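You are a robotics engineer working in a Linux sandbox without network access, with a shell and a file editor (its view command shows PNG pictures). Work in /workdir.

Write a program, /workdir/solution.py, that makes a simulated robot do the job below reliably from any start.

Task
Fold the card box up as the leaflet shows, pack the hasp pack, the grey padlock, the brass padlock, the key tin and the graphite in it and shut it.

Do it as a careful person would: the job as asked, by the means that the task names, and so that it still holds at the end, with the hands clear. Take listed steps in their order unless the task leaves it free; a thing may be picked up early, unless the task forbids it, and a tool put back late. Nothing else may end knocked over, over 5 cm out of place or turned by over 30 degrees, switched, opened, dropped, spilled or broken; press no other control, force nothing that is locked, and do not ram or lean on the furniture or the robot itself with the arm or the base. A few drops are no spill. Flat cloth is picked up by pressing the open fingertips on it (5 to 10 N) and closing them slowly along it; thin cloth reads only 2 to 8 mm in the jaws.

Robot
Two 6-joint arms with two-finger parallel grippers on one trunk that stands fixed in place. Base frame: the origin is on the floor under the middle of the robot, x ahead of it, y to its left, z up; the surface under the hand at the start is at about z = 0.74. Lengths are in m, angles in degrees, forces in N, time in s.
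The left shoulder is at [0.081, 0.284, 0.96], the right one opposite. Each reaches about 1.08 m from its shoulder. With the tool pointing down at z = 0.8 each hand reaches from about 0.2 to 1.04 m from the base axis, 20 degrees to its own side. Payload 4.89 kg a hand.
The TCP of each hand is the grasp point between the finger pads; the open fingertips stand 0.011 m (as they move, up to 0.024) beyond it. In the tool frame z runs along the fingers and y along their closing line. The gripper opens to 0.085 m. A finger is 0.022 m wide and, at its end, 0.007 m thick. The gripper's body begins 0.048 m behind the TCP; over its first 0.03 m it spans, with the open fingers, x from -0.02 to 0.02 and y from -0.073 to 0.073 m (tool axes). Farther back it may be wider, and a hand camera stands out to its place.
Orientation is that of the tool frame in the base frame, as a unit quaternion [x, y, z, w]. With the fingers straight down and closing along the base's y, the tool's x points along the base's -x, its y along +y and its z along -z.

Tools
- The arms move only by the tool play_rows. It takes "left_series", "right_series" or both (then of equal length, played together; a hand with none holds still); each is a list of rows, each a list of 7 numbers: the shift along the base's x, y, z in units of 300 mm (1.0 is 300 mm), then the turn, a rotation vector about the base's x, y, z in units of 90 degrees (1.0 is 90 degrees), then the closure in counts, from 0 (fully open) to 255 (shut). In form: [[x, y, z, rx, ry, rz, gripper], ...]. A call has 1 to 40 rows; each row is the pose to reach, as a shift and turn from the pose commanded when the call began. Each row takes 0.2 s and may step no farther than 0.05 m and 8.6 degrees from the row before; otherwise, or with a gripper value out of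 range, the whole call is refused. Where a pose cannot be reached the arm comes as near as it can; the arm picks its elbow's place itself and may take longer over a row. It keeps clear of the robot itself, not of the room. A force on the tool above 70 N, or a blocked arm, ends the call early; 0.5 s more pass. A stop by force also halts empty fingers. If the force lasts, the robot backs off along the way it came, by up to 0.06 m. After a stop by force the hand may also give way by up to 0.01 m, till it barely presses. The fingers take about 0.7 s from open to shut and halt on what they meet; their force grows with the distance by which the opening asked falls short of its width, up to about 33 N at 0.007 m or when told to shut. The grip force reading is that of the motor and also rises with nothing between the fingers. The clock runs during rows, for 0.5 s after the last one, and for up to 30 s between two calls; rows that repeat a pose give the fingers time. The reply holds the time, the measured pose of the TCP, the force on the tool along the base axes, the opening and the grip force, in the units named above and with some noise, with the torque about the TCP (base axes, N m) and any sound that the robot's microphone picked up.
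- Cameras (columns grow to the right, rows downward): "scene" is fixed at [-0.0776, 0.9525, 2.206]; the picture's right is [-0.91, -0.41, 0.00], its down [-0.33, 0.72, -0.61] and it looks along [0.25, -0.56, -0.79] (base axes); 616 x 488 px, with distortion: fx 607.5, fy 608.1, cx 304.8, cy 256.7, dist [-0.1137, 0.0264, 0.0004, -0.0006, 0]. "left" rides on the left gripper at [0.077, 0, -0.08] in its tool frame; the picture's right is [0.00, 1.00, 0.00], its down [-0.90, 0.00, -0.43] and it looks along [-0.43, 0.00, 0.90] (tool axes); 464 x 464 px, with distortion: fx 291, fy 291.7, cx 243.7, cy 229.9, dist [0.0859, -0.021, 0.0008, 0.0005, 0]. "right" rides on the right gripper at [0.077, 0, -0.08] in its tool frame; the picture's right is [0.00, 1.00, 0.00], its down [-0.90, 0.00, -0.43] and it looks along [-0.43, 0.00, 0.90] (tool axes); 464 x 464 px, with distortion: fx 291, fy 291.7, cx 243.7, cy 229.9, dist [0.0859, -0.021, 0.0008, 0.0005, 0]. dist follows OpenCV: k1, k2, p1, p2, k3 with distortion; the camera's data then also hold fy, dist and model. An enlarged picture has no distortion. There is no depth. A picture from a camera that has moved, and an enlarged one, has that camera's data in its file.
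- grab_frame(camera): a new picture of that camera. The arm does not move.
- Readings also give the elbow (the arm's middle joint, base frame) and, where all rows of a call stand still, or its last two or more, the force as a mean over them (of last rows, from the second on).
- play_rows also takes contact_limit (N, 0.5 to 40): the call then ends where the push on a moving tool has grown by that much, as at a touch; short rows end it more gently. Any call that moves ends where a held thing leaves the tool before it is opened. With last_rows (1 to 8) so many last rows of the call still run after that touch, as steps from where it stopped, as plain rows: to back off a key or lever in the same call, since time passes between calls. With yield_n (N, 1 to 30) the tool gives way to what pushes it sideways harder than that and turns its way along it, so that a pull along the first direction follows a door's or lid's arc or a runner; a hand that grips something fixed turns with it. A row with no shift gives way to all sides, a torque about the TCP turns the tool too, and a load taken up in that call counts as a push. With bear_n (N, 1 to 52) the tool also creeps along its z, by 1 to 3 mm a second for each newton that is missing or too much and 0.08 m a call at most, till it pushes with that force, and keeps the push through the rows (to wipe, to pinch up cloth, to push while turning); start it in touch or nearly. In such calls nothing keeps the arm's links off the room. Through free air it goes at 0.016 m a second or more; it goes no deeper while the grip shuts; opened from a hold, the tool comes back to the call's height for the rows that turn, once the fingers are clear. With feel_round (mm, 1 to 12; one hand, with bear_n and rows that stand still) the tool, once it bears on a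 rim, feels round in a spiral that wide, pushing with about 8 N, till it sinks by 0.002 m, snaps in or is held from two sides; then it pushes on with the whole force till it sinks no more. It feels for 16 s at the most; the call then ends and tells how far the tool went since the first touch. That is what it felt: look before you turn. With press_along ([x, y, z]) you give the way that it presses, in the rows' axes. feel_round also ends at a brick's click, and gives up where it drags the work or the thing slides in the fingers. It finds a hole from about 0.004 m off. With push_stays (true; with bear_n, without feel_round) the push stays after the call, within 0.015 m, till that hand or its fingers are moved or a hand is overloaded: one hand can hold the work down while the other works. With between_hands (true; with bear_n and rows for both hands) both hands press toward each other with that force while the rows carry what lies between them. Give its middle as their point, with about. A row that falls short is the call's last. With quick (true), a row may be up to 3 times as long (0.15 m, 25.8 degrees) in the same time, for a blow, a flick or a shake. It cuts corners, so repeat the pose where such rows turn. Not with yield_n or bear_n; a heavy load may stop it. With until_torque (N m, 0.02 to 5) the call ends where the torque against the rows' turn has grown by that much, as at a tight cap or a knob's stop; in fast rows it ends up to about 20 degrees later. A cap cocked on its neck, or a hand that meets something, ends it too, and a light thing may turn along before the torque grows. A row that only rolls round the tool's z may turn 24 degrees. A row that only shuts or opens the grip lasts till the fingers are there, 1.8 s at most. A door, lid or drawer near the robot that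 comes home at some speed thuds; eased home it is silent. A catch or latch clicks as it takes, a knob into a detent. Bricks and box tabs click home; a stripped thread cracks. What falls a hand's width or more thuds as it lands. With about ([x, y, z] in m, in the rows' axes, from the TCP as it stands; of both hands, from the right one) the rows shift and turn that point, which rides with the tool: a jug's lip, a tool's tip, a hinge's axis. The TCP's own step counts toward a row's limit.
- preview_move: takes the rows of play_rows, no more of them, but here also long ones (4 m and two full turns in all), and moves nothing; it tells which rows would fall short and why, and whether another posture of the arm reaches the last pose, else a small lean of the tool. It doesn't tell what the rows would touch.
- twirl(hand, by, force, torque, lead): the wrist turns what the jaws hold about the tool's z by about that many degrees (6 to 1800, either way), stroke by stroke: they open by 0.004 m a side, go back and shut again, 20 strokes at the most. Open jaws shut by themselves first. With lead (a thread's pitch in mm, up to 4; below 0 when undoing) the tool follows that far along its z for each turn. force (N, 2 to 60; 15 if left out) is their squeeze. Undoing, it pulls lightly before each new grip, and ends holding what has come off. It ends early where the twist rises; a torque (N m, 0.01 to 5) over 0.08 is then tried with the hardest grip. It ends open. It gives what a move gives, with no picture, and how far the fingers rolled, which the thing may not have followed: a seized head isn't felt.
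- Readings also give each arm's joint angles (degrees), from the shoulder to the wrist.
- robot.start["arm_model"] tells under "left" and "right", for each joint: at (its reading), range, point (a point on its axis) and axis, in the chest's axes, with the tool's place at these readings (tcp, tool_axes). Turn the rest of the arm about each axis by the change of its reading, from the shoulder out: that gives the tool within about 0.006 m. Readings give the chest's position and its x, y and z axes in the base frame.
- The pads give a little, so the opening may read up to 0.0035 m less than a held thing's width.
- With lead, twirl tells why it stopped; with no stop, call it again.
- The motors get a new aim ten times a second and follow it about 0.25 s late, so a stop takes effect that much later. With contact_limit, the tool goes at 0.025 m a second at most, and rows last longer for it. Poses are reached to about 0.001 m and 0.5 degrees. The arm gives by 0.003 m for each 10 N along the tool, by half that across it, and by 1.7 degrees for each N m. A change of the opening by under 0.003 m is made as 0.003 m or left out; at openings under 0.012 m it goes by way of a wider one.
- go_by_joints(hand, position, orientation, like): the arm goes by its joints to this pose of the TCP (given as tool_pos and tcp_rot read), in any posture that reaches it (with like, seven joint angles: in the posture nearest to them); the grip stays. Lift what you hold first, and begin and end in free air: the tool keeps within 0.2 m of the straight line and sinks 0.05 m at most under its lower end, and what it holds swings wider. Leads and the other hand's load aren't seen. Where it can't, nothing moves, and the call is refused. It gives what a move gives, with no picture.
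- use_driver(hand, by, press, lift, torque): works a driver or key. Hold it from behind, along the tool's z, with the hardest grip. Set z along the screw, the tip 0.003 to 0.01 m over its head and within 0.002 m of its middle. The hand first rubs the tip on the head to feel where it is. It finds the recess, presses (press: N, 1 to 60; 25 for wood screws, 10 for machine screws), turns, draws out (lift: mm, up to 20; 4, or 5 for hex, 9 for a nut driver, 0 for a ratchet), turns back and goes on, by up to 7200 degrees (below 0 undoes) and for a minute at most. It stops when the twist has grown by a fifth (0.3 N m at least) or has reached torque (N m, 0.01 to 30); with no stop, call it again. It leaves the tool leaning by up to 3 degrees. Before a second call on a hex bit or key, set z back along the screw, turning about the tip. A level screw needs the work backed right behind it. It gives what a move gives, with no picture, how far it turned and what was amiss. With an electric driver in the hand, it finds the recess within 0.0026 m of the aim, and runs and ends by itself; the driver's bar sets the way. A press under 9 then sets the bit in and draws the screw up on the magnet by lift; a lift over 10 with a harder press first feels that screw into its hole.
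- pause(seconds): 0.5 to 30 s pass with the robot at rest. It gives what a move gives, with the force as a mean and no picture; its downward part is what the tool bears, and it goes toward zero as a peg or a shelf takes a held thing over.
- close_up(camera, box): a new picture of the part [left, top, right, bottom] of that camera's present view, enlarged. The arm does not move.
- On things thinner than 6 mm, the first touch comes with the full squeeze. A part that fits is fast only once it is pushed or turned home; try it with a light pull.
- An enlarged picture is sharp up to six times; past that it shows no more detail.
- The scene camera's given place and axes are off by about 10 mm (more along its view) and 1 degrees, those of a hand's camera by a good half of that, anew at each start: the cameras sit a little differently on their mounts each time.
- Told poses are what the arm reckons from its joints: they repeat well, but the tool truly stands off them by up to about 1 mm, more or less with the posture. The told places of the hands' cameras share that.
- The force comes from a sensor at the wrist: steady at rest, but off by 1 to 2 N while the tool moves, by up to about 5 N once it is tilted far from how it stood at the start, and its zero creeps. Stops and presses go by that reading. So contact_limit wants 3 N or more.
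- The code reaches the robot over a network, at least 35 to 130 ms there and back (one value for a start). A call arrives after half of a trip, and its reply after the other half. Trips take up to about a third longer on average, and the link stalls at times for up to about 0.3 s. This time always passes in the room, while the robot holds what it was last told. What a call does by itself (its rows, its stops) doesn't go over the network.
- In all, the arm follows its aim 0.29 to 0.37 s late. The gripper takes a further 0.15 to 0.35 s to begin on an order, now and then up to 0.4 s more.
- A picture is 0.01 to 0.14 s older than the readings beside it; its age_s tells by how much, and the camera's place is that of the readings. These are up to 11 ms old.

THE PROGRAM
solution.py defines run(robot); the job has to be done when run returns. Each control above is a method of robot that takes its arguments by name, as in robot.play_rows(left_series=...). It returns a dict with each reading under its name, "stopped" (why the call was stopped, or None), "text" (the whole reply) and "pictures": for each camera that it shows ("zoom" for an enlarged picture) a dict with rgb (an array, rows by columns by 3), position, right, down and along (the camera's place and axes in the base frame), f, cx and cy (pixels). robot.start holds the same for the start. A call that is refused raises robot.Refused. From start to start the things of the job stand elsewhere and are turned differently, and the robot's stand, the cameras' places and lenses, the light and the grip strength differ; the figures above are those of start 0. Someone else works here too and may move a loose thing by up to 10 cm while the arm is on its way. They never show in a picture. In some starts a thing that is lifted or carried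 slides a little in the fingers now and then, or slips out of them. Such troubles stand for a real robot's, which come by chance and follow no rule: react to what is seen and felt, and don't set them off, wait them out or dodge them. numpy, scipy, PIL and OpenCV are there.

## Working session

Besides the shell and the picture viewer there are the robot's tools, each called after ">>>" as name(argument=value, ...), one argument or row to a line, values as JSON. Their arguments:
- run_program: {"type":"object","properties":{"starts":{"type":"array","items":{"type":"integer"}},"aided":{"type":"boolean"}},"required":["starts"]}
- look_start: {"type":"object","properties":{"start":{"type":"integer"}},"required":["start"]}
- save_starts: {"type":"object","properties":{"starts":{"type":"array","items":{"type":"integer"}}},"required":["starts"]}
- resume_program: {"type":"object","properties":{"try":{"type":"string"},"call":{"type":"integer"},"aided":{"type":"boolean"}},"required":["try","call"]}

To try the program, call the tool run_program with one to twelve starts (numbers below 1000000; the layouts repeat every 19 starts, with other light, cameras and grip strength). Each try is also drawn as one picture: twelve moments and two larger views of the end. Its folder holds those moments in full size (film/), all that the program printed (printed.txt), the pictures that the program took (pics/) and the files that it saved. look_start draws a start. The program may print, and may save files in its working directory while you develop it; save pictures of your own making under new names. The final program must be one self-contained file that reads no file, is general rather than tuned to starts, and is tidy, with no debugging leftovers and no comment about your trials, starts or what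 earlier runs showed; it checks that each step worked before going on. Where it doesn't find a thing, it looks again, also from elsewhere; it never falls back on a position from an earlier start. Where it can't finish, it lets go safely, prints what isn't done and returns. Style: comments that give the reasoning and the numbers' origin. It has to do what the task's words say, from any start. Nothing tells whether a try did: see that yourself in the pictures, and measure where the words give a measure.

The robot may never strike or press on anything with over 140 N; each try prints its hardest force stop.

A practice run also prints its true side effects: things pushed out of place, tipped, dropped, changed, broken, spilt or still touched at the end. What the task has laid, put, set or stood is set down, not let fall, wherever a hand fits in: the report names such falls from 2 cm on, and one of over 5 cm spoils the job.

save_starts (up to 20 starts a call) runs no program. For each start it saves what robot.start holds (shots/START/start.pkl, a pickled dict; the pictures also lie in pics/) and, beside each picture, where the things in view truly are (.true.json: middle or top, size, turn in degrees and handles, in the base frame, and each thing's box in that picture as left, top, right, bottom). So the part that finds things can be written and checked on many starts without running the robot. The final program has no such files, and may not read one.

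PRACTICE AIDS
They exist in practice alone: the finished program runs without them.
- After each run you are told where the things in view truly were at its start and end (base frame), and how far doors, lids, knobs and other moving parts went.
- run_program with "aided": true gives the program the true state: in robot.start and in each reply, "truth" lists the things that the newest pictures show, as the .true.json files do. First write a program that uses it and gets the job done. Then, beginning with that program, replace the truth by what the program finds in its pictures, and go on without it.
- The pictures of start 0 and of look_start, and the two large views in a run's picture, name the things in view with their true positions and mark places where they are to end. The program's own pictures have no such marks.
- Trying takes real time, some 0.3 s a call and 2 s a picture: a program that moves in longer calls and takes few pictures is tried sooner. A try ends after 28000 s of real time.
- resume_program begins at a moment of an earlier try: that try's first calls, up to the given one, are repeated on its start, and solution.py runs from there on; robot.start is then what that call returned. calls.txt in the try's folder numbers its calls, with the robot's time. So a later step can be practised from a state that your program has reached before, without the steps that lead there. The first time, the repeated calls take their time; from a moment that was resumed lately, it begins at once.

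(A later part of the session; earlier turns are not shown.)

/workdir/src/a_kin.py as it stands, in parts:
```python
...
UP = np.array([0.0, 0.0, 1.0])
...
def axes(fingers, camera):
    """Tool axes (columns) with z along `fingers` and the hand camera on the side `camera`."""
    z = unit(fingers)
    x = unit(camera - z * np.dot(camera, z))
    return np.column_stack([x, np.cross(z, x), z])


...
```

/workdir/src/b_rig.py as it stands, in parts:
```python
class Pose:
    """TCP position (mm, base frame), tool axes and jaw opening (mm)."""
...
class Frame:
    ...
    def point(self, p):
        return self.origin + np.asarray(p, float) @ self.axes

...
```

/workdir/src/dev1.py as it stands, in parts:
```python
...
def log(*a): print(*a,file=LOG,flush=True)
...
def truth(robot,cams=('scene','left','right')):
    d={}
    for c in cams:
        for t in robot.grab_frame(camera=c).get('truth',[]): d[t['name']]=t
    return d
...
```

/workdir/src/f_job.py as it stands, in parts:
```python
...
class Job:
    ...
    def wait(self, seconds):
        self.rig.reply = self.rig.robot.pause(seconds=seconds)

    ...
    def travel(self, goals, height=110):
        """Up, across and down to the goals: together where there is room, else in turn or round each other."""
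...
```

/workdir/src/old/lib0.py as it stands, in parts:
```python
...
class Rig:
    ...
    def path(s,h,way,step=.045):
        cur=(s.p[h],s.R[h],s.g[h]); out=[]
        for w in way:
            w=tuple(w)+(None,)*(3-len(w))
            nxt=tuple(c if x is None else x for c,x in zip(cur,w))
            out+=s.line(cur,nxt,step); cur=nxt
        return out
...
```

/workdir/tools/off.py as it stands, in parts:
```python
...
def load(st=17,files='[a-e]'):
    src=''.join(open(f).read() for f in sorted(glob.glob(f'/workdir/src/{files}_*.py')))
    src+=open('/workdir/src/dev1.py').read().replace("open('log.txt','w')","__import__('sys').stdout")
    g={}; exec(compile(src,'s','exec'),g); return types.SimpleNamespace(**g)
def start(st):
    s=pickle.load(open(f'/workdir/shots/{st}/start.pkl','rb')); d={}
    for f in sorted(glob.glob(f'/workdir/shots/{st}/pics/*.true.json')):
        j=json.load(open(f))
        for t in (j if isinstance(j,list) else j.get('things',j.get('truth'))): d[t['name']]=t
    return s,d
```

```bash
cd /workdir && cat src/f_job.py src/dev1.py src/m.py; cat tools/build.py tools/off.py tools/last.py tools/cam.py
```

```text
def sweep(a, b, step):
    return np.radians(np.linspace(a, b, int(abs(b - a) / step) + 2))


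def ray(angle):
    return np.array([np.cos(angle), np.sin(angle)])


class Job:
    def __init__(self, robot):
        self.rig = Rig(robot)
        self.dev = Dev(self)
        self.locate()
        self.front, self.back = HANDS[::-1] if self.box.mirrored else HANDS

    def locate(self):
        self.box = true_frame(truth(self.rig.robot))

    def go(self, ways, **options):
        stop = self.rig.move(ways, **options)
        if stop:
            raise Trouble(stop)

    def wait(self, seconds):
        self.rig.reply = self.rig.robot.pause(seconds=seconds)

    def over(self, pose, height=110):
        return pose.moved(UP * max(0, self.box.origin[2] + height - pose.tip[2]))

    def travel(self, goals, height=110):
        """Up, across and down to the goals: together where there is room, else in turn or round each other."""
        up = {h: self.over(self.rig.aim[h], height) for h in goals}
        down = {h: [self.over(goal, height), goal] for h, goal in goals.items()}
        direct = {h: [up[h]] + down[h] for h in goals}
        options = [[direct]]
        if len(goals) == 2:
            options += [[{h: direct[h]} for h in order] for order in (HANDS, HANDS[::-1])]
        for aside in (70, 150):
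            out = {h: np.array([0, aside if h == "left" else -aside, 0]) for h in goals}
            options.append([{h: [up[h], up[h].moved(out[h])] for h in goals},
                            {h: [down[h][0].moved(out[h])] for h in goals}, down])
        best, most = None, 0
        for stages in options:
            try:
                room = self.rig.clearance(stages)
            except Trouble:
                continue
            if room > most + 2:
                best, most = stages, room
            if room > 20:
                break
        if best is None:
            raise Trouble("no free way was found for the arms")
        for ways in best:
            self.go(ways)

    def press(self, hand, against=None, newtons=45):
        aim = self.rig.aim[hand]
        down = aim.moved(-UP * (aim.tip[2] - self.box.origin[2] + 2))
        self.go({hand: [down]}, step=2)
        hold = dict(bear_n=newtons, press_along=[0, 0, -1], push_stays=True)
        self.go({hand: [down]}, rest=2, **hold)
        self.rig.settle(hand)
        side = self.rig.force(hand) * (1, 1, 0)
        want = np.zeros(3) if against is None else -7 * self.box.vector([*against, 0])
        self.go({hand: [self.rig.aim[hand].moved((side - want) / 3)]}, rest=1, **hold)
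        log('   hold', self.box.axes @ side, self.box.axes @ self.rig.force(hand))
        self.rig.settle(hand)

    def release(self, hand):
        goal = self.rig.aim[hand].moved(UP * 25)
        if self.rig.move({hand: [goal]}, step=13, rest=1):
            self.go({hand: [goal]}, step=13, rest=1)
        self.rig.settle(hand)

    def shift(self, goal):
        hand = self.front
        def hold(box, z, gap):
            return box.pose((0, 85.6, z), (-1, 0), gap=gap)
        self.travel({hand: hold(self.box, 25, 34)})
        self.go({hand: [hold(self.box, 25, 5)]}, rest=3)
        self.go({hand: [hold(self.box, 26, 5), hold(goal, 26, 5), hold(goal, 25, 5)]}, step=15, rest=1)
        self.dev.show('shifted')
        self.go({hand: [hold(goal, 25, 34)]}, rest=3)
        self.go({hand: [hold(goal, 75, 34)]}, step=25)
        self.locate()
        log('   now', self.box.origin, np.degrees(self.box.heading), 'goal', goal.origin, np.degrees(goal.heading))

    def flap_pose(self, hinge, out, camera):
        def at(outward, height, gap=0):
            return self.box.pose([*(np.array(hinge) + np.array(out) * outward), height], camera, gap=gap)
        return at

    def pry(self, hand, at, length, angle=80):
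        out = unit(at(1, 0).p - at(0, 0).p)
        reach = length - 8
        zero = self.rig.force(hand)
        self.go({hand: [at(length + 9, 3)]}, step=4)
        self.go({hand: [at(length + 9, -1.5)]}, step=1, rest=1)
        table = -1.5 + max(0.3 * (self.rig.force(hand) - zero)[2], 0.5)
        log('   table', round(table,1), self.box.axes @ self.rig.force(hand))
        for _ in range(3):
            self.go({hand: [at(5.7 + reach, table - 0.5)]}, step=4)
            push = (self.rig.force(hand) - zero) @ out
            edge = (self.rig.measured(hand).p - at(5.7, 0).p) @ out
            log('   push', round(push, 1), round(reach,1), self.box.axes @ self.rig.force(hand), 'edge', round(edge,1))
            if push > 12.5:
                break
            reach -= min(4, (15 - push) / 1.7)
        slid = edge + 1.5 - length
        way = []
        for a in sweep(3, angle, 6):
            short = np.interp(np.degrees(a), [15, 50], [length + slid - reach, 3])
            sink = np.interp(np.degrees(a), [10, 50], [0, 5])
            way.append(at(5.7 + slid + (length - short) * np.cos(a) + 1.5 * np.sin(a), table + (length - 1) * np.sin(a) - sink))
        self.go({hand: way}, step=8)
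        self.dev.show('pried', cams=[hand])
        return slid

    def crease(self, hand, at, length, slid, peak, hold):
        def pushing(a):
            if a < np.pi / 2:
                return at(*(length * ray(a) + (slid + 13.5, -15)))
            normal = ray(a - np.pi / 2)
            corner = min([(-5.7, 0), (-12.7, 6.5)], key=lambda c: normal @ c)
            return at(*((slid, 1.5) + (length - 11) * ray(a) + 1.5 * normal - corner))

        self.go({hand: [at(length * 0.6, length - 4), at(length + 10, length - 8), at(length + 16, 6)]}, step=12)
        self.dev.show('off', cams=[hand])
        self.go({hand: [pushing(a) for a in sweep(30, peak, 10)]}, step=12, rest=1)
        if hold:
            self.wait(hold)
        self.dev.show('peak', cams=[hand])
        self.go({hand: [pushing(a) for a in sweep(peak, 75, 15)] + [at(length * 0.5 + 18, length + 12)]}, step=12)

    def side(self, s):
        worker, holder = (self.front, self.back)[::s]
        at = self.flap_pose((s * 101.3, s * (25 if s > 0 else 60)), (s, 0), (0, s))
        self.travel({holder: self.box.pose((-s * 45, -s * (45 if s > 0 else 10), 10), (0, -s), (0, -s * 15), 50), worker: at(58.5, 10)})
        self.press(holder, (s, 0))
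        slid = self.pry(worker, at, 49.5)
        self.crease(worker, at, 49.5, slid, 156, 10)
        self.release(holder)
        self.dev.show('side')

    def ear(self, hand, s, e):
        def at(inner, outer, y, z=16):
            return self.box.pose((s * (inner + outer) / 2, e * y, z), (0, e), (8 * (s < 0), 0), outer - inner)
        self.travel({hand: at(145, 197, 126)}, 75)
        self.go({hand: [at(100, 152, 132), at(75, 127, 122), at(66, 118, 104), at(64, 116, 72)]}, step=12)
        self.go({hand: [at(77, 104, 66)]}, rest=3)
        self.go({hand: [at(77, 104, 48)]}, step=8, rest=1)
        self.dev.show('ear peak', cams=[hand])
        self.go({hand: [at(77, 104, 70), at(66, 116, 76), at(66, 116, 104), at(66, 116, 112, 75)]}, step=14)
        self.dev.show('ear', hand)

    def front_ears(self):
        self.locate()
        self.travel({self.back: self.box.pose((0, -60, 10), (0, -1), (0, -12), 60),
                     self.front: self.box.pose((0, 140, 110), (0, 1))})
        self.press(self.back, (0, 1))
        for s in (1, -1):
            self.ear(self.front, s, 1)

    def front_wall(self):
        hand = self.front
        self.locate()
        at = self.flap_pose((0, 141.3), (0, 1), (-1, 0))
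        self.travel({hand: at(61, 10)}, 80)
        self.pry(hand, at, 52, 85)

        self.go({hand: [at(35, 52), at(55, 50), at(66, 16)]}, step=12)
        self.dev.show('off', cams=[hand])
        self.roll()

    def roll(self):
        hand = self.front

        def jaws(inner, outer):
            (y, z), across = np.add(inner, outer) / 2, np.subtract(outer, inner)
            lean = -np.degrees(np.arctan2(across[1], across[0]))
            return self.box.pose((-45, y, z), (-1, 0), (0, lean), np.linalg.norm(across))

        def touch(wall, top, total):
            wall, top, total = np.radians([wall, wall + top, total])
            hinge = np.array([89, 1.5]) + 48.9 * ray(wall) + 6.8 * ray(top)
            normal = ray(total - np.pi / 2)
            if total < np.radians(95):
                return hinge + 48 * ray(total) + (13.5, -15)
            corner = min([(0, 0), (-5.7, 0), (-12.7, 6.5)], key=lambda c: normal @ c)
            return hinge + 35 * ray(total) + 1.5 * normal - corner

        def backing(wall, height):
            return 89 + (height - 1.5) / np.tan(np.radians(wall)) + 2, height

        self.go({hand: [jaws((207, 16), (207, 16))]})
        way = [touch(*a) for a in ((0, 10, 40), (3, 15, 60), (10, 20, 78), (20, 22, 94), (35, 23, 115), (55, 24, 140), (70, 22, 162))]
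        self.go({hand: [jaws(p, p) for p in way]}, step=10)
        self.dev.show('up', cams=[hand])
        tip = way[-1] - (4, 0)
        self.go({hand: [jaws(tip, (130, 62)), jaws(tip, (122, 40)), jaws(tip, backing(72, 38))]}, step=5, rest=2)
        self.dev.show('open', hand)
        way = [jaws(touch(*a[:3]), backing(90, a[3])) for a in
               ((90, 22, 182, 36), (90, 22, 197, 32), (90, 22, 215, 28), (90, 25, 232, 24), (90, 32, 247, 20), (90, 45, 260, 17))]
        self.go({hand: way + [jaws((79.5, 16), (90.5, 16))]}, step=3, rest=3)
        self.dev.show('rolled', hand)
        log('    gap', self.rig.aim[hand].gap, self.rig.opening(hand), self.rig.reply[hand + '_gripper_force'])
        self.release(self.back)
        top = lambda z: self.box.pose((60, 84, z), (0, -1), (14, -22))
        self.travel({self.back: top(66)}, 75)
        self.dev.show('over', self.back)
        for z, gap in ((46, 11), (46, 0), (42, 0), (38, 0), (38, 11), (38, 0)):
            if gap != self.rig.aim[hand].gap:
                self.go({hand: [self.rig.aim[hand].moved(gap=gap)]}, rest=2)
            else:
                self.go({self.back: [top(z)]}, step=3, rest=1)
            log(z, gap, self.box.local(self.rig.measured(self.back).tip), self.rig.opening(hand), {k: v for k, v in self.rig.reply.items() if not k.startswith(('left', 'right', 'chest', 'text', 'truth', 'pic'))})
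            self.dev.show('press', cams=[hand])
        self.go({hand: [self.rig.aim[hand].moved(gap=30)]}, rest=3)
        self.dev.show('opened', cams=[hand])
        self.go({hand: [jaws((70, 90), (100, 90))], self.back: [top(90)]}, step=10)
        self.dev.show('free', True)

    def back_ears(self):
        self.locate()
        self.travel({self.front: self.box.pose((0, 35, 10), (0, 1), (0, 12), 60),
                     self.back: self.box.pose((0, -140, 110), (0, -1))})
        self.press(self.front)
        for s in (1, -1):
            self.ear(self.back, s, -1)
        self.release(self.front)

    def wing(self, s):
        self.locate()
        at = self.flap_pose((s * 97.5, -205), (s, 0), (0, 1))
        self.travel({'right': self.box.pose((-s * 25, -287, 10), (0, -1), (0, -20), 50), 'left': at(50, 10)})
        self.press('right', (s, 0))
        self.crease('left', at, 41, self.pry('left', at, 41), 164, 10)
        self.dev.show('wing', 'left')
        self.release('right')

    def tuck(self):
        hand = self.back
        self.locate()
        at = self.flap_pose((0, -307), (0, -1), (-1, 0))
        self.travel({self.front: self.box.pose((0, -175, 10), (0, 1), (0, 20), 60), hand: at(50, 10)})
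        self.press(self.front, (0, -1))
        self.crease(hand, at, 41, self.pry(hand, at, 41), 100, 0)
        self.dev.show('tuck', hand)
        self.release(self.front)

    def back_wall(self):
        hand = self.back
        self.locate()

        def held(wall, tuck, gap=0, depth=18):
            a = np.radians(tuck)
            return self.box.pose(lid_point(wall, 0, 168.6 + depth * np.cos(a), depth * np.sin(a)), (-1, 0), (0, wall + tuck - 90), gap)
        self.travel({self.front: self.box.pose((0, -10, 16), (0, -1), (0, 35), 60), hand: held(0, 70, 30, 60)})
        self.press(self.front, newtons=15)
        self.go({hand: [held(0, 70, 30)]}, step=15)
        self.go({hand: [held(0, 70)]}, rest=1)
        self.dev.show('pinched', hand)
        self.go({hand: [held(a, 70 - a / 5) for a in range(10, 91, 10)]}, step=20, rest=1)
        self.dev.show('raised', True)
        self.wait(6)
        self.go({hand: [held(a, 52 + (90 - a) / 3) for a in range(80, 39, -10)]}, step=20)
        self.go({hand: [held(40, 69, 40)]}, rest=2)
        self.go({hand: [held(40, 69, 40, 80)]})
        self.release(self.front)
        self.dev.show('free')

    def pack(self, name):
        hand = 'left'
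        width, body, place, along = ITEMS[name]
        t = truth(self.rig.robot)[name]
        yaw = np.radians(t['yaw'])
        ex, ey = np.array([*ray(yaw), 0]), np.array([*ray(yaw + np.pi / 2), 0])
        long = ey if 'padlock' in name else ex
        foot = np.array([*t['centre'][:2], t['foot_top_z'][0]]) * 1000 - body * long
        self.locate()
        target = self.box.point([*place, 3])
        camera = self.box.vector([*along, 0])
        best = None
        for sign in (1, -1):
            R0, R1 = axes(-UP, sign * long), axes(-UP, sign * camera)
            lift = UP * (3.5 + tip_reach(width))
            pick, put = Pose(foot + lift, R0, width + 22), Pose(target + lift, R1, width - 4)
            cost = np.linalg.norm(rotvec(R0.T @ self.rig.aim[hand].R)) + np.linalg.norm(rotvec(R0.T @ R1))
            try:
                self.rig.clearance([{hand: [self.over(pick), pick, self.over(put), put]}])
            except Trouble:
                continue
            if best is None or cost < best[0]:
                best = cost, pick, put
        _, pick, put = best
        self.travel({hand: pick}, 80)
        self.go({hand: [pick.moved(gap=width - 4)]}, rest=3)
        log('   grip', name, self.rig.opening(hand), self.rig.reply[hand + '_gripper_force'])
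        self.go({hand: [self.over(pick.moved(gap=width - 4), 75)]}, step=20, rest=2, carrying=True)
        log('   weight', self.rig.force(hand))
        self.go({hand: [self.over(put, 75), put.moved(UP * 8)]}, step=25, carrying=True)
        self.go({hand: [put]}, step=2, rest=1)
        self.go({hand: [put.moved(gap=width + 8)]}, rest=3)
        self.go({hand: [self.over(put.moved(gap=width + 8), 75)]}, step=25)
        t = truth(self.rig.robot, [hand]).get(name)
        log('   put', t and (self.box.local(np.array(t['centre']) * 1000), t['yaw'], t['tilt']))


ITEMS = {"hasp pack": (38, 0, (-34, 33), (1, 0)), "grey padlock": (45, 13.5, (-52, -22), (0, -1)),
         "brass padlock": (40, 13, (8, -22), (0, -1)), "key tin": (46, 0, (52, 36), (0, 1)),
         "graphite": (26, 0, (62, -33), (0, 1))}


def lid_point(wall, lid, along, inward=0):
    wall, total = np.radians([wall, wall + lid])
    out, z = 49.4 * ray(wall) + along * ray(total) + inward * ray(total + np.pi / 2)
    return np.array([0, -89 - out, 1.5 + z])


def shut(self):
    hand, front = self.back, self.front

    def pushing(wall, total, along, lean):
        tip = lid_point(wall, total - wall, along, -1.5 - 9 * abs(np.sin(np.radians(total + lean))))
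        return self.box.pose(tip, (0, 1), (0, -lean))

    def steering(total, tuck, down):
        a = np.radians(tuck)
        point = lid_point(90, total - 90, 168.6 + down * np.cos(a) + 1.5 * np.sin(a), down * np.sin(a) - 1.5 * np.cos(a))
        return self.box.pose(point + (0, 3, -5), (-1, 0), (0, 60))
    self.locate()
    self.travel({hand: self.box.pose((0, -310, 90), (0, 1), (0, -55)), front: self.box.pose((0, 135, 88), (-1, 0), (0, 60))}, 130)
    self.dev.show('under', hand)
    for way in (((45, 45, 150, 55), (55, 55, 140, 55), (70, 75, 120, 55), (85, 95, 100, 55), (90, 115, 85, 50), (90, 130, 78, 45), (90, 145, 72, 42), (90, 158, 70, 40)),):
        self.go({hand: [pushing(*a) for a in way]}, step=12, rest=1)
        self.dev.show(f'T{way[-1][1]}', front)
    for a in ((158, 65, 33), (158, 85, 26), (158, 104, 22)):
        self.go({front: [steering(*a)]}, step=5, rest=1)
        self.dev.show(f'tuck{a[1]}', front)
    for total, down in ((163, 20), (169, 17)):
        self.go({hand: [pushing(90, total + 2, 70, 40)], front: [steering(total, 104, down)]}, step=5, rest=1)
        self.dev.show(f'T{total}', front)
    self.go({front: [self.rig.aim[front].moved(self.box.vector((0, 30, 10)))]}, step=8)
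    self.dev.show('away', front)
    for total in (176, 181, 184):
        self.go({hand: [pushing(90, total, 70, 40)]}, step=3, rest=1)
        self.dev.show(f'T{total}')
        if self.rig.force(hand)[2] > 25:
            break
    self.wait(5)
    self.go({hand: [self.rig.aim[hand].moved(UP * 80)]}, step=8)
    self.dev.show('let go', hand)
    self.wait(10)
    self.dev.show('later', 'scene')

import pickle, time
np.set_printoptions(precision=1,suppress=True,linewidth=200)
LOG=open('log.txt','w')
def log(*a): print(*a,file=LOG,flush=True)
def MODEL(robot): return robot.start.get('arm_model') or ARM_MODEL
NAMES={'':'base','lid':'lid','lid flap':'tuck'}
def truth(robot,cams=('scene','left','right')):
    d={}
    for c in cams:
        for t in robot.grab_frame(camera=c).get('truth',[]): d[t['name']]=t
    return d
def true_frame(d):
    ps=[];ls=[]
    L={'card box front wall':(0,89),'card box back wall':(0,-89),'card box left side':(101.3,0),'card box right side':(-101.3,0)}
    for n,l in L.items():
        if n in d: ps.append(d[n]['pivot'][:2]); ls.append(l)
    if 'card box' in d: ps.append(d['card box']['centre'][:2]); ls.append((0,0))
    if 'card box lid' in d and 'card box back wall' in d and abs(d['card box back wall']['now'])<3:
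        ps.append(d['card box lid']['pivot'][:2]); ls.append((0,-138.4))
        if abs(d['card box lid']['now'])<3: ps.append(d['card box lid']['centre'][:2]); ls.append((0,-222.7))
    P=np.array(ps)@[1,1j]*1000; Lc=np.array(ls)@[1,1j]
    r=np.sum((P-P.mean())*np.conj(Lc-Lc.mean())); r/=abs(r); o=P.mean()-r*Lc.mean()
    return Frame(o.real,o.imag,np.angle(r)+np.pi/2,740)
class Dev:
    def __init__(s,job): s.job=job; s.k=0; s.known={}
    def show(s,tag,pic=False,cams=('scene','left','right')):
        j=s.job; g=j.rig; d=truth(g.robot,cams); out=[]
        for n,t in d.items():
            if n.startswith('card box') and 'now' in t:
                m=n[9:]; m=NAMES.get(m) or ''.join(w[0] for w in m.split())
                if abs(t['now']-s.known.get(m,0))>.7: out.append(f"{m}={t['now']:.0f}"); s.known[m]=t['now']
        b=d.get('card box'); B=j.box
        pos='' if b is None else f"at{B.local(np.array(b['centre'])*1000)} tilt{b['tilt']}"
        log(f"[{g.reply['clock']:.0f}s]",tag,'FL',B.axes@g.force('left'),'FR',B.axes@g.force('right'),pos,' '.join(out),(g.reply['stopped'] or '')[:90],*[l for l in g.reply['text'].split('\n') if 'sound' in l or 'heard' in l or 'click' in l])
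        if pic: s.pic(tag,None if pic is True else pic)
        return d
    def pic(s,tag,cam=None,at=(0,0,30),half=190):
        j=s.job; r=j.rig.robot
        for c in ([cam] if isinstance(cam,str) else cam or ['left','right']):
            p=r.grab_frame(camera=c)['pictures'][c]; im=p['rgb']
            if c=='scene':
                v=j.box.point(at)/1000-p['position']; z=v@p['along']; u=v@p['right']/z*p['f']+p['cx']; w=v@p['down']/z*p['f']+p['cy']; h=half/1000/z*p['f']
                im=r.close_up(camera='scene',box=[int(max(0,u-h)),int(max(0,w-h*.79)),int(min(616,u+h)),int(min(488,w+h*.79))])['pictures']['zoom']['rgb']
            im=np.array(im); cv2.putText(im,tag+' '+c,(5,22),0,.7,(255,0,0),2)
            cv2.imwrite(f'dbg{s.k:02d}.jpg',im[...,::-1]); s.k+=1

def run(robot):
    j=Job(robot); g=j.rig
    try:
        shut(j)
    except Trouble as e:
        log('TROUBLE',e); j.dev.show('trouble',True)
import sys,pickle,glob
st=int(sys.argv[1]) if len(sys.argv)>1 else 17
src=''.join(open(f).read() for f in sorted(glob.glob('/workdir/src/[a-h]_*.py')))
src+=open('/workdir/src/dev1.py').read()
src+='\nARM_MODEL=%r\n'%pickle.load(open(f'/workdir/shots/{st}/start.pkl','rb'))['arm_model']
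src+=open('/workdir/src/m.py').read()
compile(src,'s','exec')
open('/workdir/solution.py','w').write(src)
import pickle,glob,json,numpy as np,types,sys
def load(st=17,files='[a-e]'):
    src=''.join(open(f).read() for f in sorted(glob.glob(f'/workdir/src/{files}_*.py')))
    src+=open('/workdir/src/dev1.py').read().replace("open('log.txt','w')","__import__('sys').stdout")
    g={}; exec(compile(src,'s','exec'),g); return types.SimpleNamespace(**g)
def start(st):
    s=pickle.load(open(f'/workdir/shots/{st}/start.pkl','rb')); d={}
    for f in sorted(glob.glob(f'/workdir/shots/{st}/pics/*.true.json')):
        j=json.load(open(f))
        for t in (j if isinstance(j,list) else j.get('things',j.get('truth'))): d[t['name']]=t
    return s,d
import sys,glob,cv2,numpy as np,os
d=sorted(glob.glob('/workdir/runs/*/'))[-1]
print(d,len(open(d+'calls.txt').readlines()),'calls'); print(open(d+'log.txt').read())
fs=sorted(glob.glob(d+'dbg*.jpg'))
if len(sys.argv)>1: fs=[fs[int(i)] for i in sys.argv[1:]]
fs=fs[-12:]
if fs:
    c=3 if len(fs)<=6 else 4; w,h=(464,440) if c==3 else (380,360)
    m=np.zeros((h*((len(fs)+c-1)//c),w*min(c,len(fs)),3),np.uint8)
    for k,f in enumerate(fs): m[k//c*h:k//c*h+h,k%c*w:k%c*w+w]=cv2.resize(cv2.imread(f),(w,h),interpolation=cv2.INTER_AREA)
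    cv2.imwrite('/workdir/v/m.png',m)
os.system('date')
import numpy as np, cv2
def project(p,P):
    d=P-np.asarray(p['position'])
    x=d@np.asarray(p['right']);y=d@np.asarray(p['down']);z=d@np.asarray(p['along'])
    z=np.where(z>1e-4,z,np.nan)
    x=x/z;y=y/z
    if p.get('dist') is not None:
        k1,k2,p1,p2,k3=p['dist'];r2=x*x+y*y;s=1+k1*r2+k2*r2*r2+k3*r2**3
        x,y=x*s+2*p1*x*y+p2*(r2+2*x*x),y*s+p1*(r2+2*y*y)+2*p2*x*y
        x=np.where(r2<1.6,x,np.nan)
    return np.stack([x*p['f']+p['cx'],y*p.get('fy',p['f'])+p['cy']],-1)
def ortho(pics,o,u,v,W,H):
    g=np.stack(np.meshgrid(np.arange(W),np.arange(H)),-1).astype(np.float32)
    P=o+g[...,:1]*u+g[...,1:]*v
    out=np.zeros((H,W,3),np.uint8)
    for p in pics:
        uv=np.nan_to_num(project(p,P),nan=-10).astype(np.float32)
        h,w=p['rgb'].shape[:2]
        ok=(uv[...,0]>=0)&(uv[...,1]>=0)&(uv[...,0]<=w-1)&(uv[...,1]<=h-1)
        im=cv2.remap(p['rgb'],uv[...,0],uv[...,1],cv2.INTER_LINEAR)
        out[ok]=im[ok]
    return out
```

View /workdir/v/lay.png

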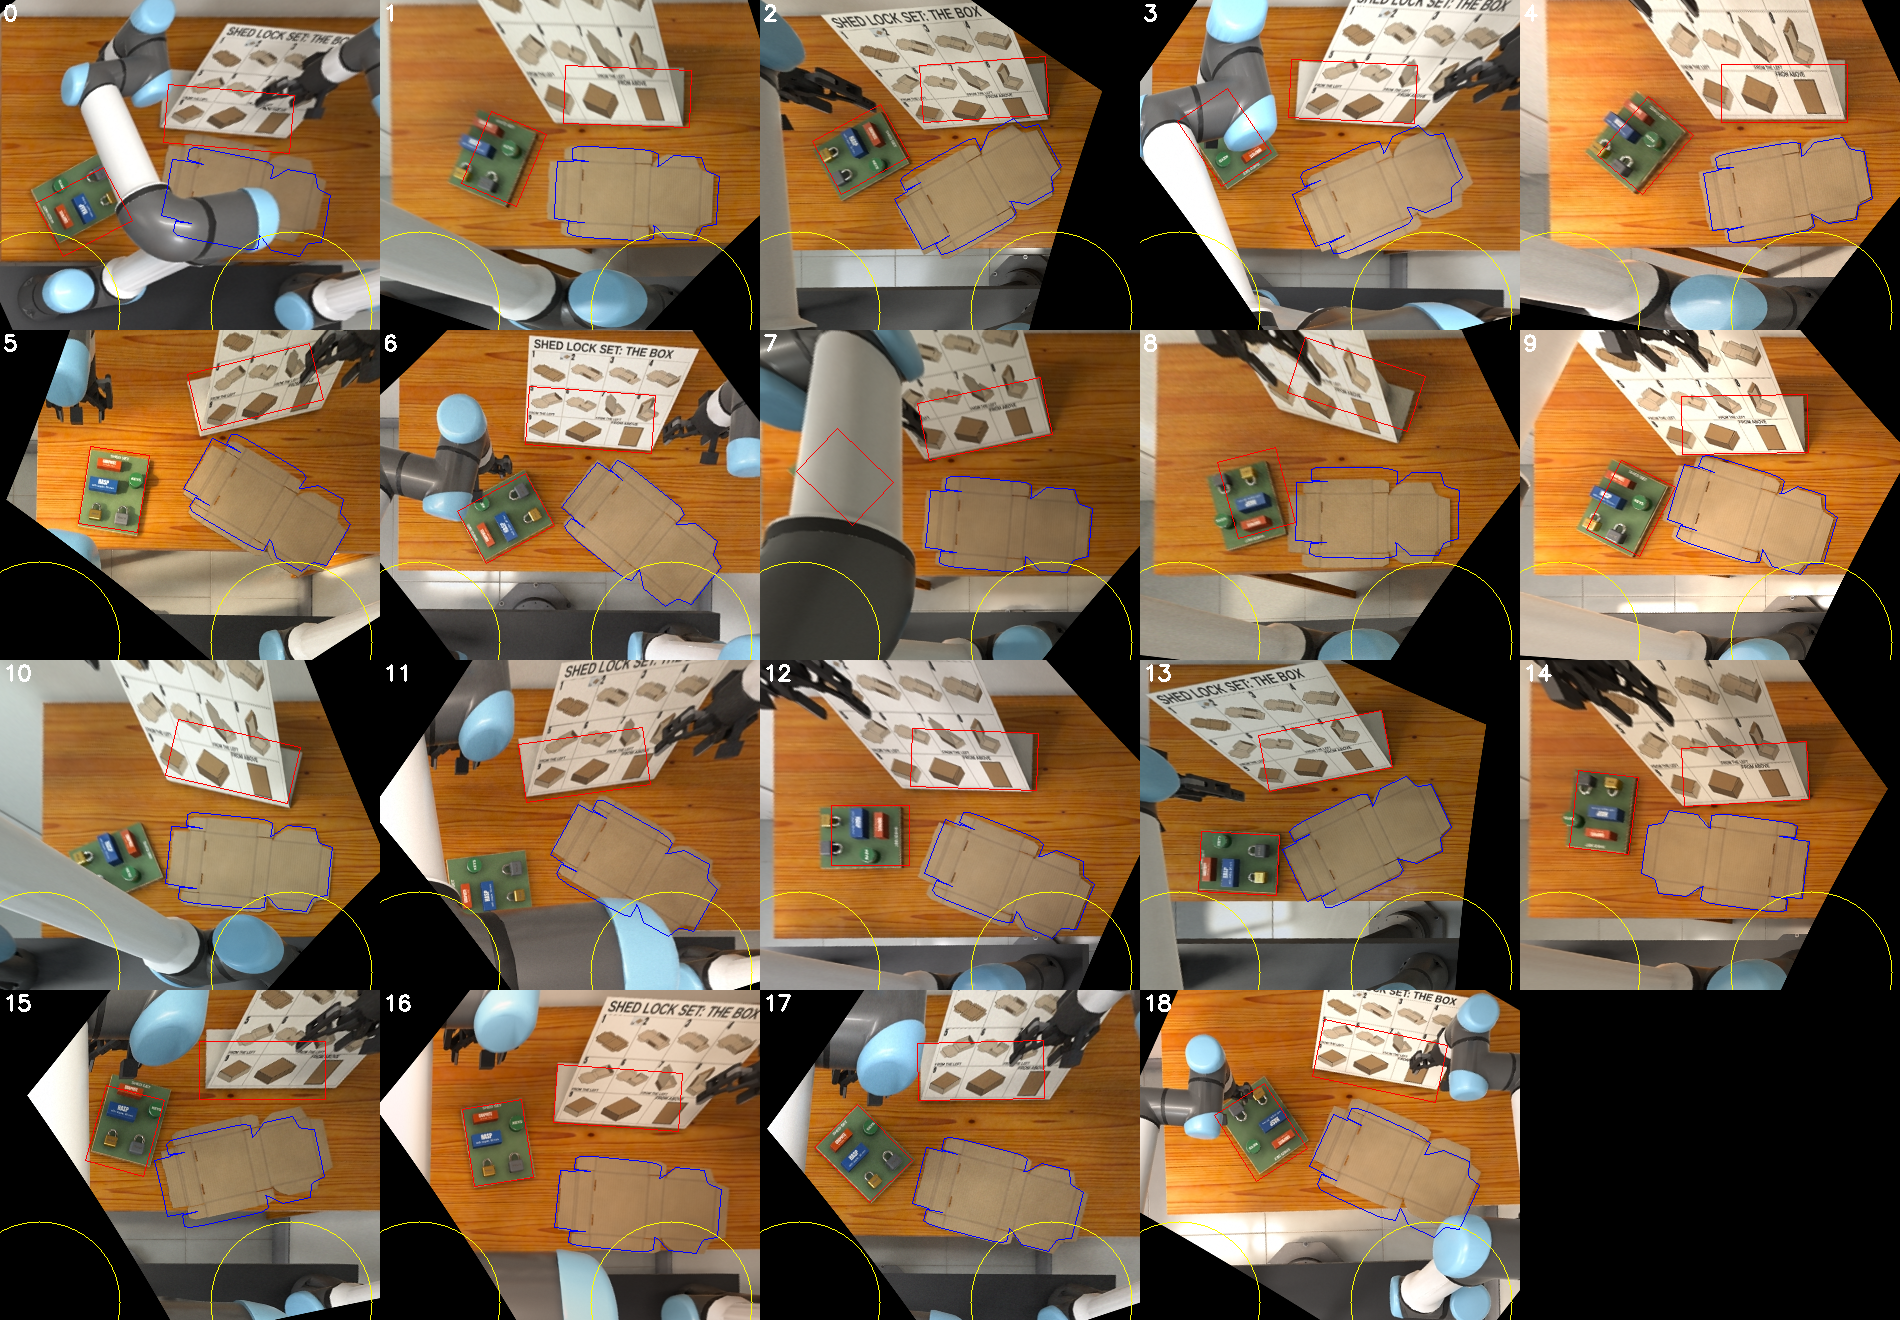

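View /workdir/start0/pics/000_scene.png

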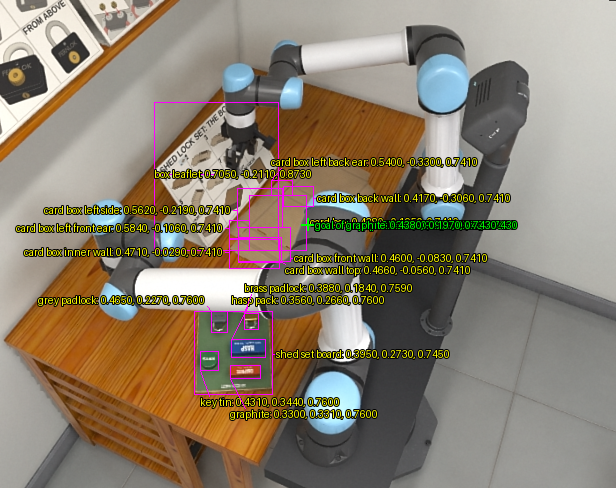

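```bash
cd /workdir && cat tools/lay.py; nproc; free -g; python3 - <<'E'
import sys; sys.path.insert(0,'tools')
import off, json
s,d=off.start(0)
for k,v in d.items(): print(json.dumps(v)[:600])
print({k:(v if k not in('pictures','arm_model','text') else '..') for k,v in s.items()})
E
```

```text
import sys; sys.path.insert(0,'/workdir/tools')
from off import *
import cv2
from cam import *
S=load()
half=[(0,193),(96,193),(98,140),(101,140),(101,90),(104,145),(140,145),(148,128),(151,86),(151,-86),(148,-122),(140,-142),(104,-142),(98,-140),(103,-150),(138.5,-190),(138.5,-285),(97.5,-300),(92,-307),(80,-348),(0,-348)]
out=np.array(half+[(-x,y) for x,y in half[::-1]],float)
W=np.zeros((4*330,5*380,3),np.uint8)
for st in range(19):
    s,d=start(st); B=S.true_frame(d)
    p=s['pictures']['scene']
    # ortho: x 0.0..1.1 up, y +0.63..-0.63
    k=300.; xs=1.1-np.arange(330)/k; ys=0.55-np.arange(380)/k
    X,Y=np.meshgrid(xs,ys,indexing='ij'); P=np.stack([X,Y,np.full_like(X,.74)],-1)
    uv=project(p,P.reshape(-1,3)).reshape(330,380,2).astype(np.float32)
    im=cv2.remap(np.array(p['rgb']),uv[...,0],uv[...,1],cv2.INTER_LINEAR)[...,::-1].copy()
    px=lambda q:np.round(np.stack([(0.55-q[...,1])*k,(1.1-q[...,0])*k],-1)).astype(np.int32)
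    cv2.polylines(im,[px(np.array([B.point([*o,0]) for o in out])/1000)],True,(255,0,0),1)
    for n in ('box leaflet','shed set board'):
        if n not in d: d[n]=dict(centre=[0,0,0],yaw=0,size=[0,0,0])
        t=d[n]; a=np.radians(t['yaw']); R=np.array([[np.cos(a),np.sin(a)],[-np.sin(a),np.cos(a)]])
        c=np.array([[1,1],[1,-1],[-1,-1],[-1,1]])*np.array(t['size'][:2])/2@R+t['centre'][:2]
        cv2.polylines(im,[px(c)],True,(0,0,255),1)
    for y in (.42,-.42): cv2.circle(im,tuple(int(v) for v in px(np.array([.06,y]))),int(.27*k),(0,255,255),1)
    cv2.putText(im,str(st),(3,20),0,.7,(255,255,255),2)
    W[st//5*330:st//5*330+330,st%5*380:st%5*380+380]=im
    print(st,B.origin[:2].round(),round(np.degrees(B.heading)-90),'leaf',d['box leaflet']['centre'][:2],d['box leaflet']['yaw'],'board',d['shed set board']['centre'][:2],d['shed set board']['yaw'], [n for n in d if not n.startswith('card box') and n not in('box leaflet','shed set board','hasp pack','grey padlock','brass padlock','key tin','graphite')])
cv2.imwrite('/workdir/v/lay.png',W)
2
               total        used        free      shared  buff/cache   available
Mem:               3           0           3           0           0           3
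Swap:              0           0           0
{"name": "card box", "centre": [0.438, -0.195, 0.741], "size": [0.203, 0.178, 0.003], "yaw": 169.0, "tilt": 0, "foot_top_z": [0.74, 0.743], "box": [249, 195, 306, 250]}
{"name": "hasp pack", "centre": [0.356, 0.266, 0.76], "size": [0.092, 0.038, 0.018], "yaw": 28.0, "tilt": 0, "foot_top_z": [0.751, 0.769], "box": [231, 339, 265, 357]}
{"name": "card box inside", "top": [0.438, -0.197, 0.743], "size": [0.176, 0.141], "yaw": 169.0}
{"name": "grey padlock", "centre": [0.465, 0.227, 0.76], "size": [0.045, 0.065, 0.018], "yaw": 28.0, "tilt": 0, "foot_top_z": [0.751, 0.769], "box": [211, 311, 227, 332]}
{"name": "brass padlock", "centre": [0.388, 0.184, 0.759], "size": [0.04, 0.059, 0.016], "yaw": 28.0, "tilt": 0, "foot_top_z": [0.751, 0.767], "box": [244, 313, 258, 329]}
{"name": "key tin", "centre": [0.431, 0.344, 0.76], "size": [0.046, 0.046, 0.018], "yaw": 28.0, "tilt": 0, "foot_top_z": [0.751, 0.769], "box": [200, 351, 218, 370]}
{"name": "graphite", "centre": [0.33, 0.331, 0.76], "size": [0.078, 0.026, 0.018], "yaw": 28.0, "tilt": 0, "foot_top_z": [0.751, 0.769], "box": [230, 365, 260, 378]}
{"name": "box leaflet", "centre": [0.705, -0.211, 0.873], "size": [0.42, 0.193, 0.265], "yaw": -95.0, "tilt": 0, "foot_top_z": [0.74, 1.005], "box": [154, 102, 278, 250]}
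{"name": "card box left front ear", "centre": [0.584, -0.106, 0.741], "handles": [[0.579, -0.082, 0.741]], "moves": "turns", "axis": [0.98, -0.19, 0.0], "pivot": [0.579, -0.135, 0.741], "now": -0.0, "shut_open": [90.0, 0.0], "box": [229, 220, 249, 238]}
{"name": "card box front wall", "centre": [0.46, -0.083, 0.741], "moves": "turns", "axis": [0.98, -0.19, 0.0], "pivot": [0.456, -0.107, 0.741], "now": -0.0, "shut_open": [90.0, 0.0], "box": [238, 227, 290, 261]}
{"name": "card box wall top", "centre": [0.466, -0.056, 0.741], "moves": "turns", "axis": [0.98, -0.19, 0.0], "pivot": [0.465, -0.059, 0.741], "now": -0.0, "shut_open": [90.0, 0.0], "box": [238, 237, 281, 262]}
{"name": "card box left side", "centre": [0.562, -0.219, 0.741], "moves": "turns", "axis": [-0.19, -0.98, 0.0], "pivot": [0.538, -0.214, 0.741], "now": 0.0, "shut_open": [90.0, 0.0], "box": [237, 188, 282, 227]}
{"name": "card box inner wall", "centre": [0.471, -0.029, 0.741], "handles": [[0.474, -0.013, 0.741]], "moves": "turns", "axis": [0.98, -0.19, 0.0], "pivot": [0.466, -0.053, 0.741], "now": -0.0, "shut_open": [90.0, 0.0], "box": [229, 239, 279, 268]}
{"name": "shed set board", "centre": [0.395, 0.273, 0.745], "size": [0.2, 0.26, 0.011], "yaw": 28.0, "tilt": 0, "foot_top_z": [0.74, 0.751], "box": [194, 311, 272, 394]}
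{"name": "card box left back ear", "centre": [0.54, -0.33, 0.741], "handles": [[0.527, -0.349, 0.741]], "moves": "turns", "axis": [-0.98, 0.19, 0.0], "pivot": [0.546, -0.303, 0.741], "now": 0.0, "shut_open": [90.0, 0.0], "box": [271, 180, 292, 195]}
{"name": "card box back wall", "centre": [0.417, -0.306, 0.741], "moves": "turns", "axis": [-0.98, 0.19, 0.0], "pivot": [0.421, -0.282, 0.741], "now": -0.0, "shut_open": [90.0, 0.0], "box": [283, 186, 313, 206]}
{'stopped': None, 'text': '..', 'clock': 0.0, 'left_tool_pos': [0.5992, 0.3662, 0.9983], 'left_tcp_rot': [0.0, 1.0, 0.0, 0.0], 'left_contact_force': [0.0, 0.0, 0.0], 'left_moment': [0.0, 0.0, 0.0], 'left_finger_gap': 0.0852, 'left_gripper_force': 0.1, 'left_joint angles': [-8.6, 8.0, 0.0, 103.0, 111.0, 90.0, -8.6], 'left_elbow': [0.1199, 0.422, 1.381], 'right_tool_pos': [0.5489, -0.1127, 1.0392], 'right_tcp_rot': [0.0, 1.0, 0.0, 0.0], 'right_contact_force': [0.0, 0.0, 0.0], 'right_moment': [0.0, 0.0, 0.0], 'right_finger_gap': 0.0852, 'right_gripper_force': 0.0, 'right_joint angles': [18.7, 11.1, 0.0, 93.0, 104.1, 90.0, 18.7], 'right_elbow': [0.135, -0.3869, 1.3769], 'chest position': [0.0001, 0.0001, 0.96], 'chest axes': [[1.0, 0.0, 0.0], [0.0, 1.0, 0.0], [0.0, 0.0, 1.0]], 'pictures': '..', 'arm_model': '..'}
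```

```bash
cd /workdir && ls runs | tail -5; ls runs/039_start17 runs/039_start17/pics | head -40; python3 - <<'E'
import cv2,glob,numpy as np,pickle
s=pickle.load(open('shots/0/start.pkl','rb'))
print(s['arm_model']['left']['range'], s['arm_model']['left']['at'])
print({k:v for k,v in s['pictures']['left'].items() if k!='rgb'})
ims=[s['pictures'][h]['rgb'][...,::-1] for h in ('left','right')]
fs=sorted(glob.glob('runs/038_start17/dbg*.jpg')); print(fs)
ims+=[cv2.resize(cv2.imread(f),(464,464)) for f in fs[:4]]
while len(ims)<6: ims.append(ims[0]*0)
cv2.imwrite('v/m.png',np.vstack([np.hstack(ims[:3]),np.hstack(ims[3:6])]))
E
```

```text
035_start17
036_start17
037_start17
038_start17
039_start17
runs/039_start17:
calls.txt
dbg00.jpg
dbg01.jpg
dbg02.jpg
dbg03.jpg
dbg04.jpg
dbg05.jpg
dbg06.jpg
dbg07.jpg
dbg08.jpg
dbg09.jpg
film
film.png
log.txt
pics
printed.txt
solution.py

runs/039_start17/pics:
385_scene.json
385_scene.png
386_left.json
386_left.png
387_right.json
387_right.png
388_scene.json
388_scene.png
389_left.json
389_left.png
390_right.json
390_right.png
392_scene.json
392_scene.png
393_left.json
393_left.png
394_right.json
394_right.png
395_right.json
395_right.png
[[-170.0, 170.0], [-95.0, 112.0], [0.0, 0.0], [2.0, 164.0], [-66.0, 273.0], [-170.0, 170.0], [-175.0, 175.0]] [-8.62, 8.0, 0.0, 102.98, 110.96, 89.98, -8.63]
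{'position': array([0.5222, 0.3658, 1.0788]), 'right': array([-0.0012,  1.    , -0.0012]), 'down': array([0.9026, 0.0016, 0.4303]), 'along': array([ 4.303e-01, -5.000e-04, -9.026e-01]), 'f': 291.0, 'cx': 243.7, 'cy': 229.9, 'fy': 291.7, 'dist': array([ 0.0859, -0.021 ,  0.0008,  0.0005,  0.    ]), 'model': 'radial', 'age_s': 0.032}
['runs/038_start17/dbg00.jpg', 'runs/038_start17/dbg01.jpg', 'runs/038_start17/dbg02.jpg', 'runs/038_start17/dbg03.jpg', 'runs/038_start17/dbg04.jpg', 'runs/038_start17/dbg05.jpg', 'runs/038_start17/dbg06.jpg', 'runs/038_start17/dbg07.jpg', 'runs/038_start17/dbg08.jpg', 'runs/038_start17/dbg09.jpg', 'runs/038_start17/dbg10.jpg', 'runs/038_start17/dbg11.jpg', 'runs/038_start17/dbg12.jpg', 'runs/038_start17/dbg13.jpg']
```

View /workdir/v/m.png

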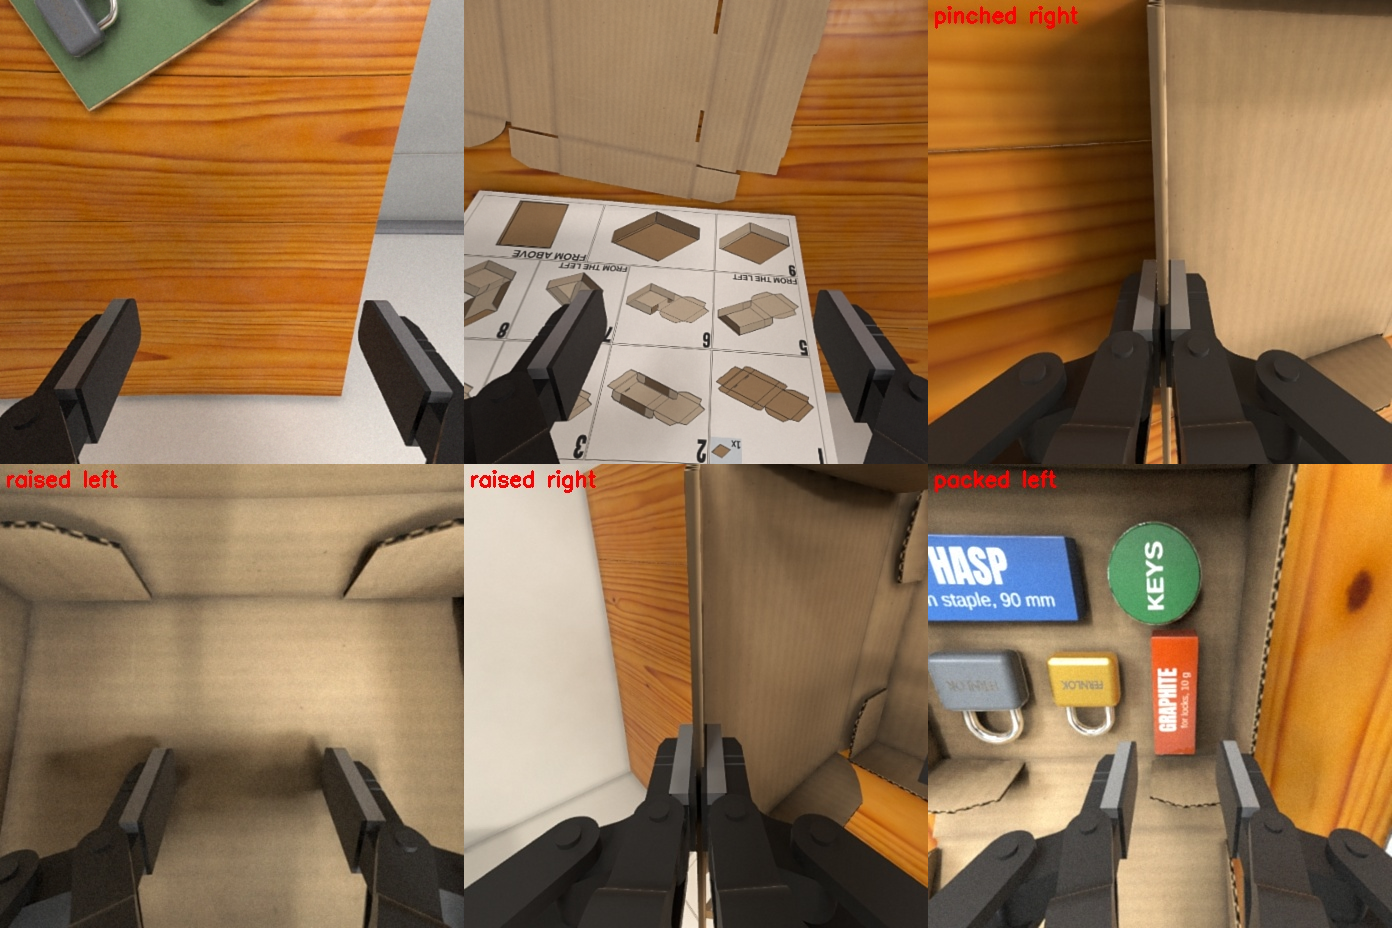

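```bash
cd /workdir && cat > src/m.py <<'E'

def run(robot):
    j=Job(robot); g=j.rig; data=[]
    def view(xy, side, z, tilt):
        side=np.array([*side,0.])
        R=axes(-UP*np.cos(np.radians(tilt))+side*np.sin(np.radians(tilt)), side)
        return Pose(np.array([*xy,z])-R@(77,0,-80),R,85)
    def snap(tag,h):
        r=robot.grab_frame(camera=h); data.append((tag,h,r['pictures'][h],r.get('truth')))
    t0=time.time()
    try:
        goals={'left':view((470,200),(-1,0),1210,22),'right':view((470,-270),(-1,0),1210,22)}
        j.travel(goals,300); j.wait(0.5)
        snap('over','left'); snap('over','right')
        c=j.box.point((0,-60,0))[:2]
        for k,s in enumerate((1,-1)):
            j.travel({'right':view(c+(0,s*70),(0,s),1140,10)},290); snap('cal','right')
        j.travel({'right':view((400,-600),(-1,0),1140,10)},290)
        for k,s in enumerate((-1,1)):
            j.travel({'left':view(c+(0,s*70),(0,s),1140,10)},290); snap('cal','left')
        d=truth(robot,['scene']); d.update({t['name']:t for x in data for t in x[3]})
        b=np.array(d['shed set board']['centre'][:2])*1000
        j.travel({'left':view(b-(70,0),(-1,0),1000,0)},150); snap('board','left')
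        b=np.array(d['grey padlock']['centre'][:2])*1000
        j.travel({'left':view(b-(77,0),(-1,0),920,0)},80); snap('item','left')
    except Trouble as e:
        log('TROUBLE',e)
    log(g.reply['clock'],time.time()-t0,t0)
    pickle.dump(data,open('data.pkl','wb'))
E
python3 tools/build.py 17
```

```text
(no output)
```

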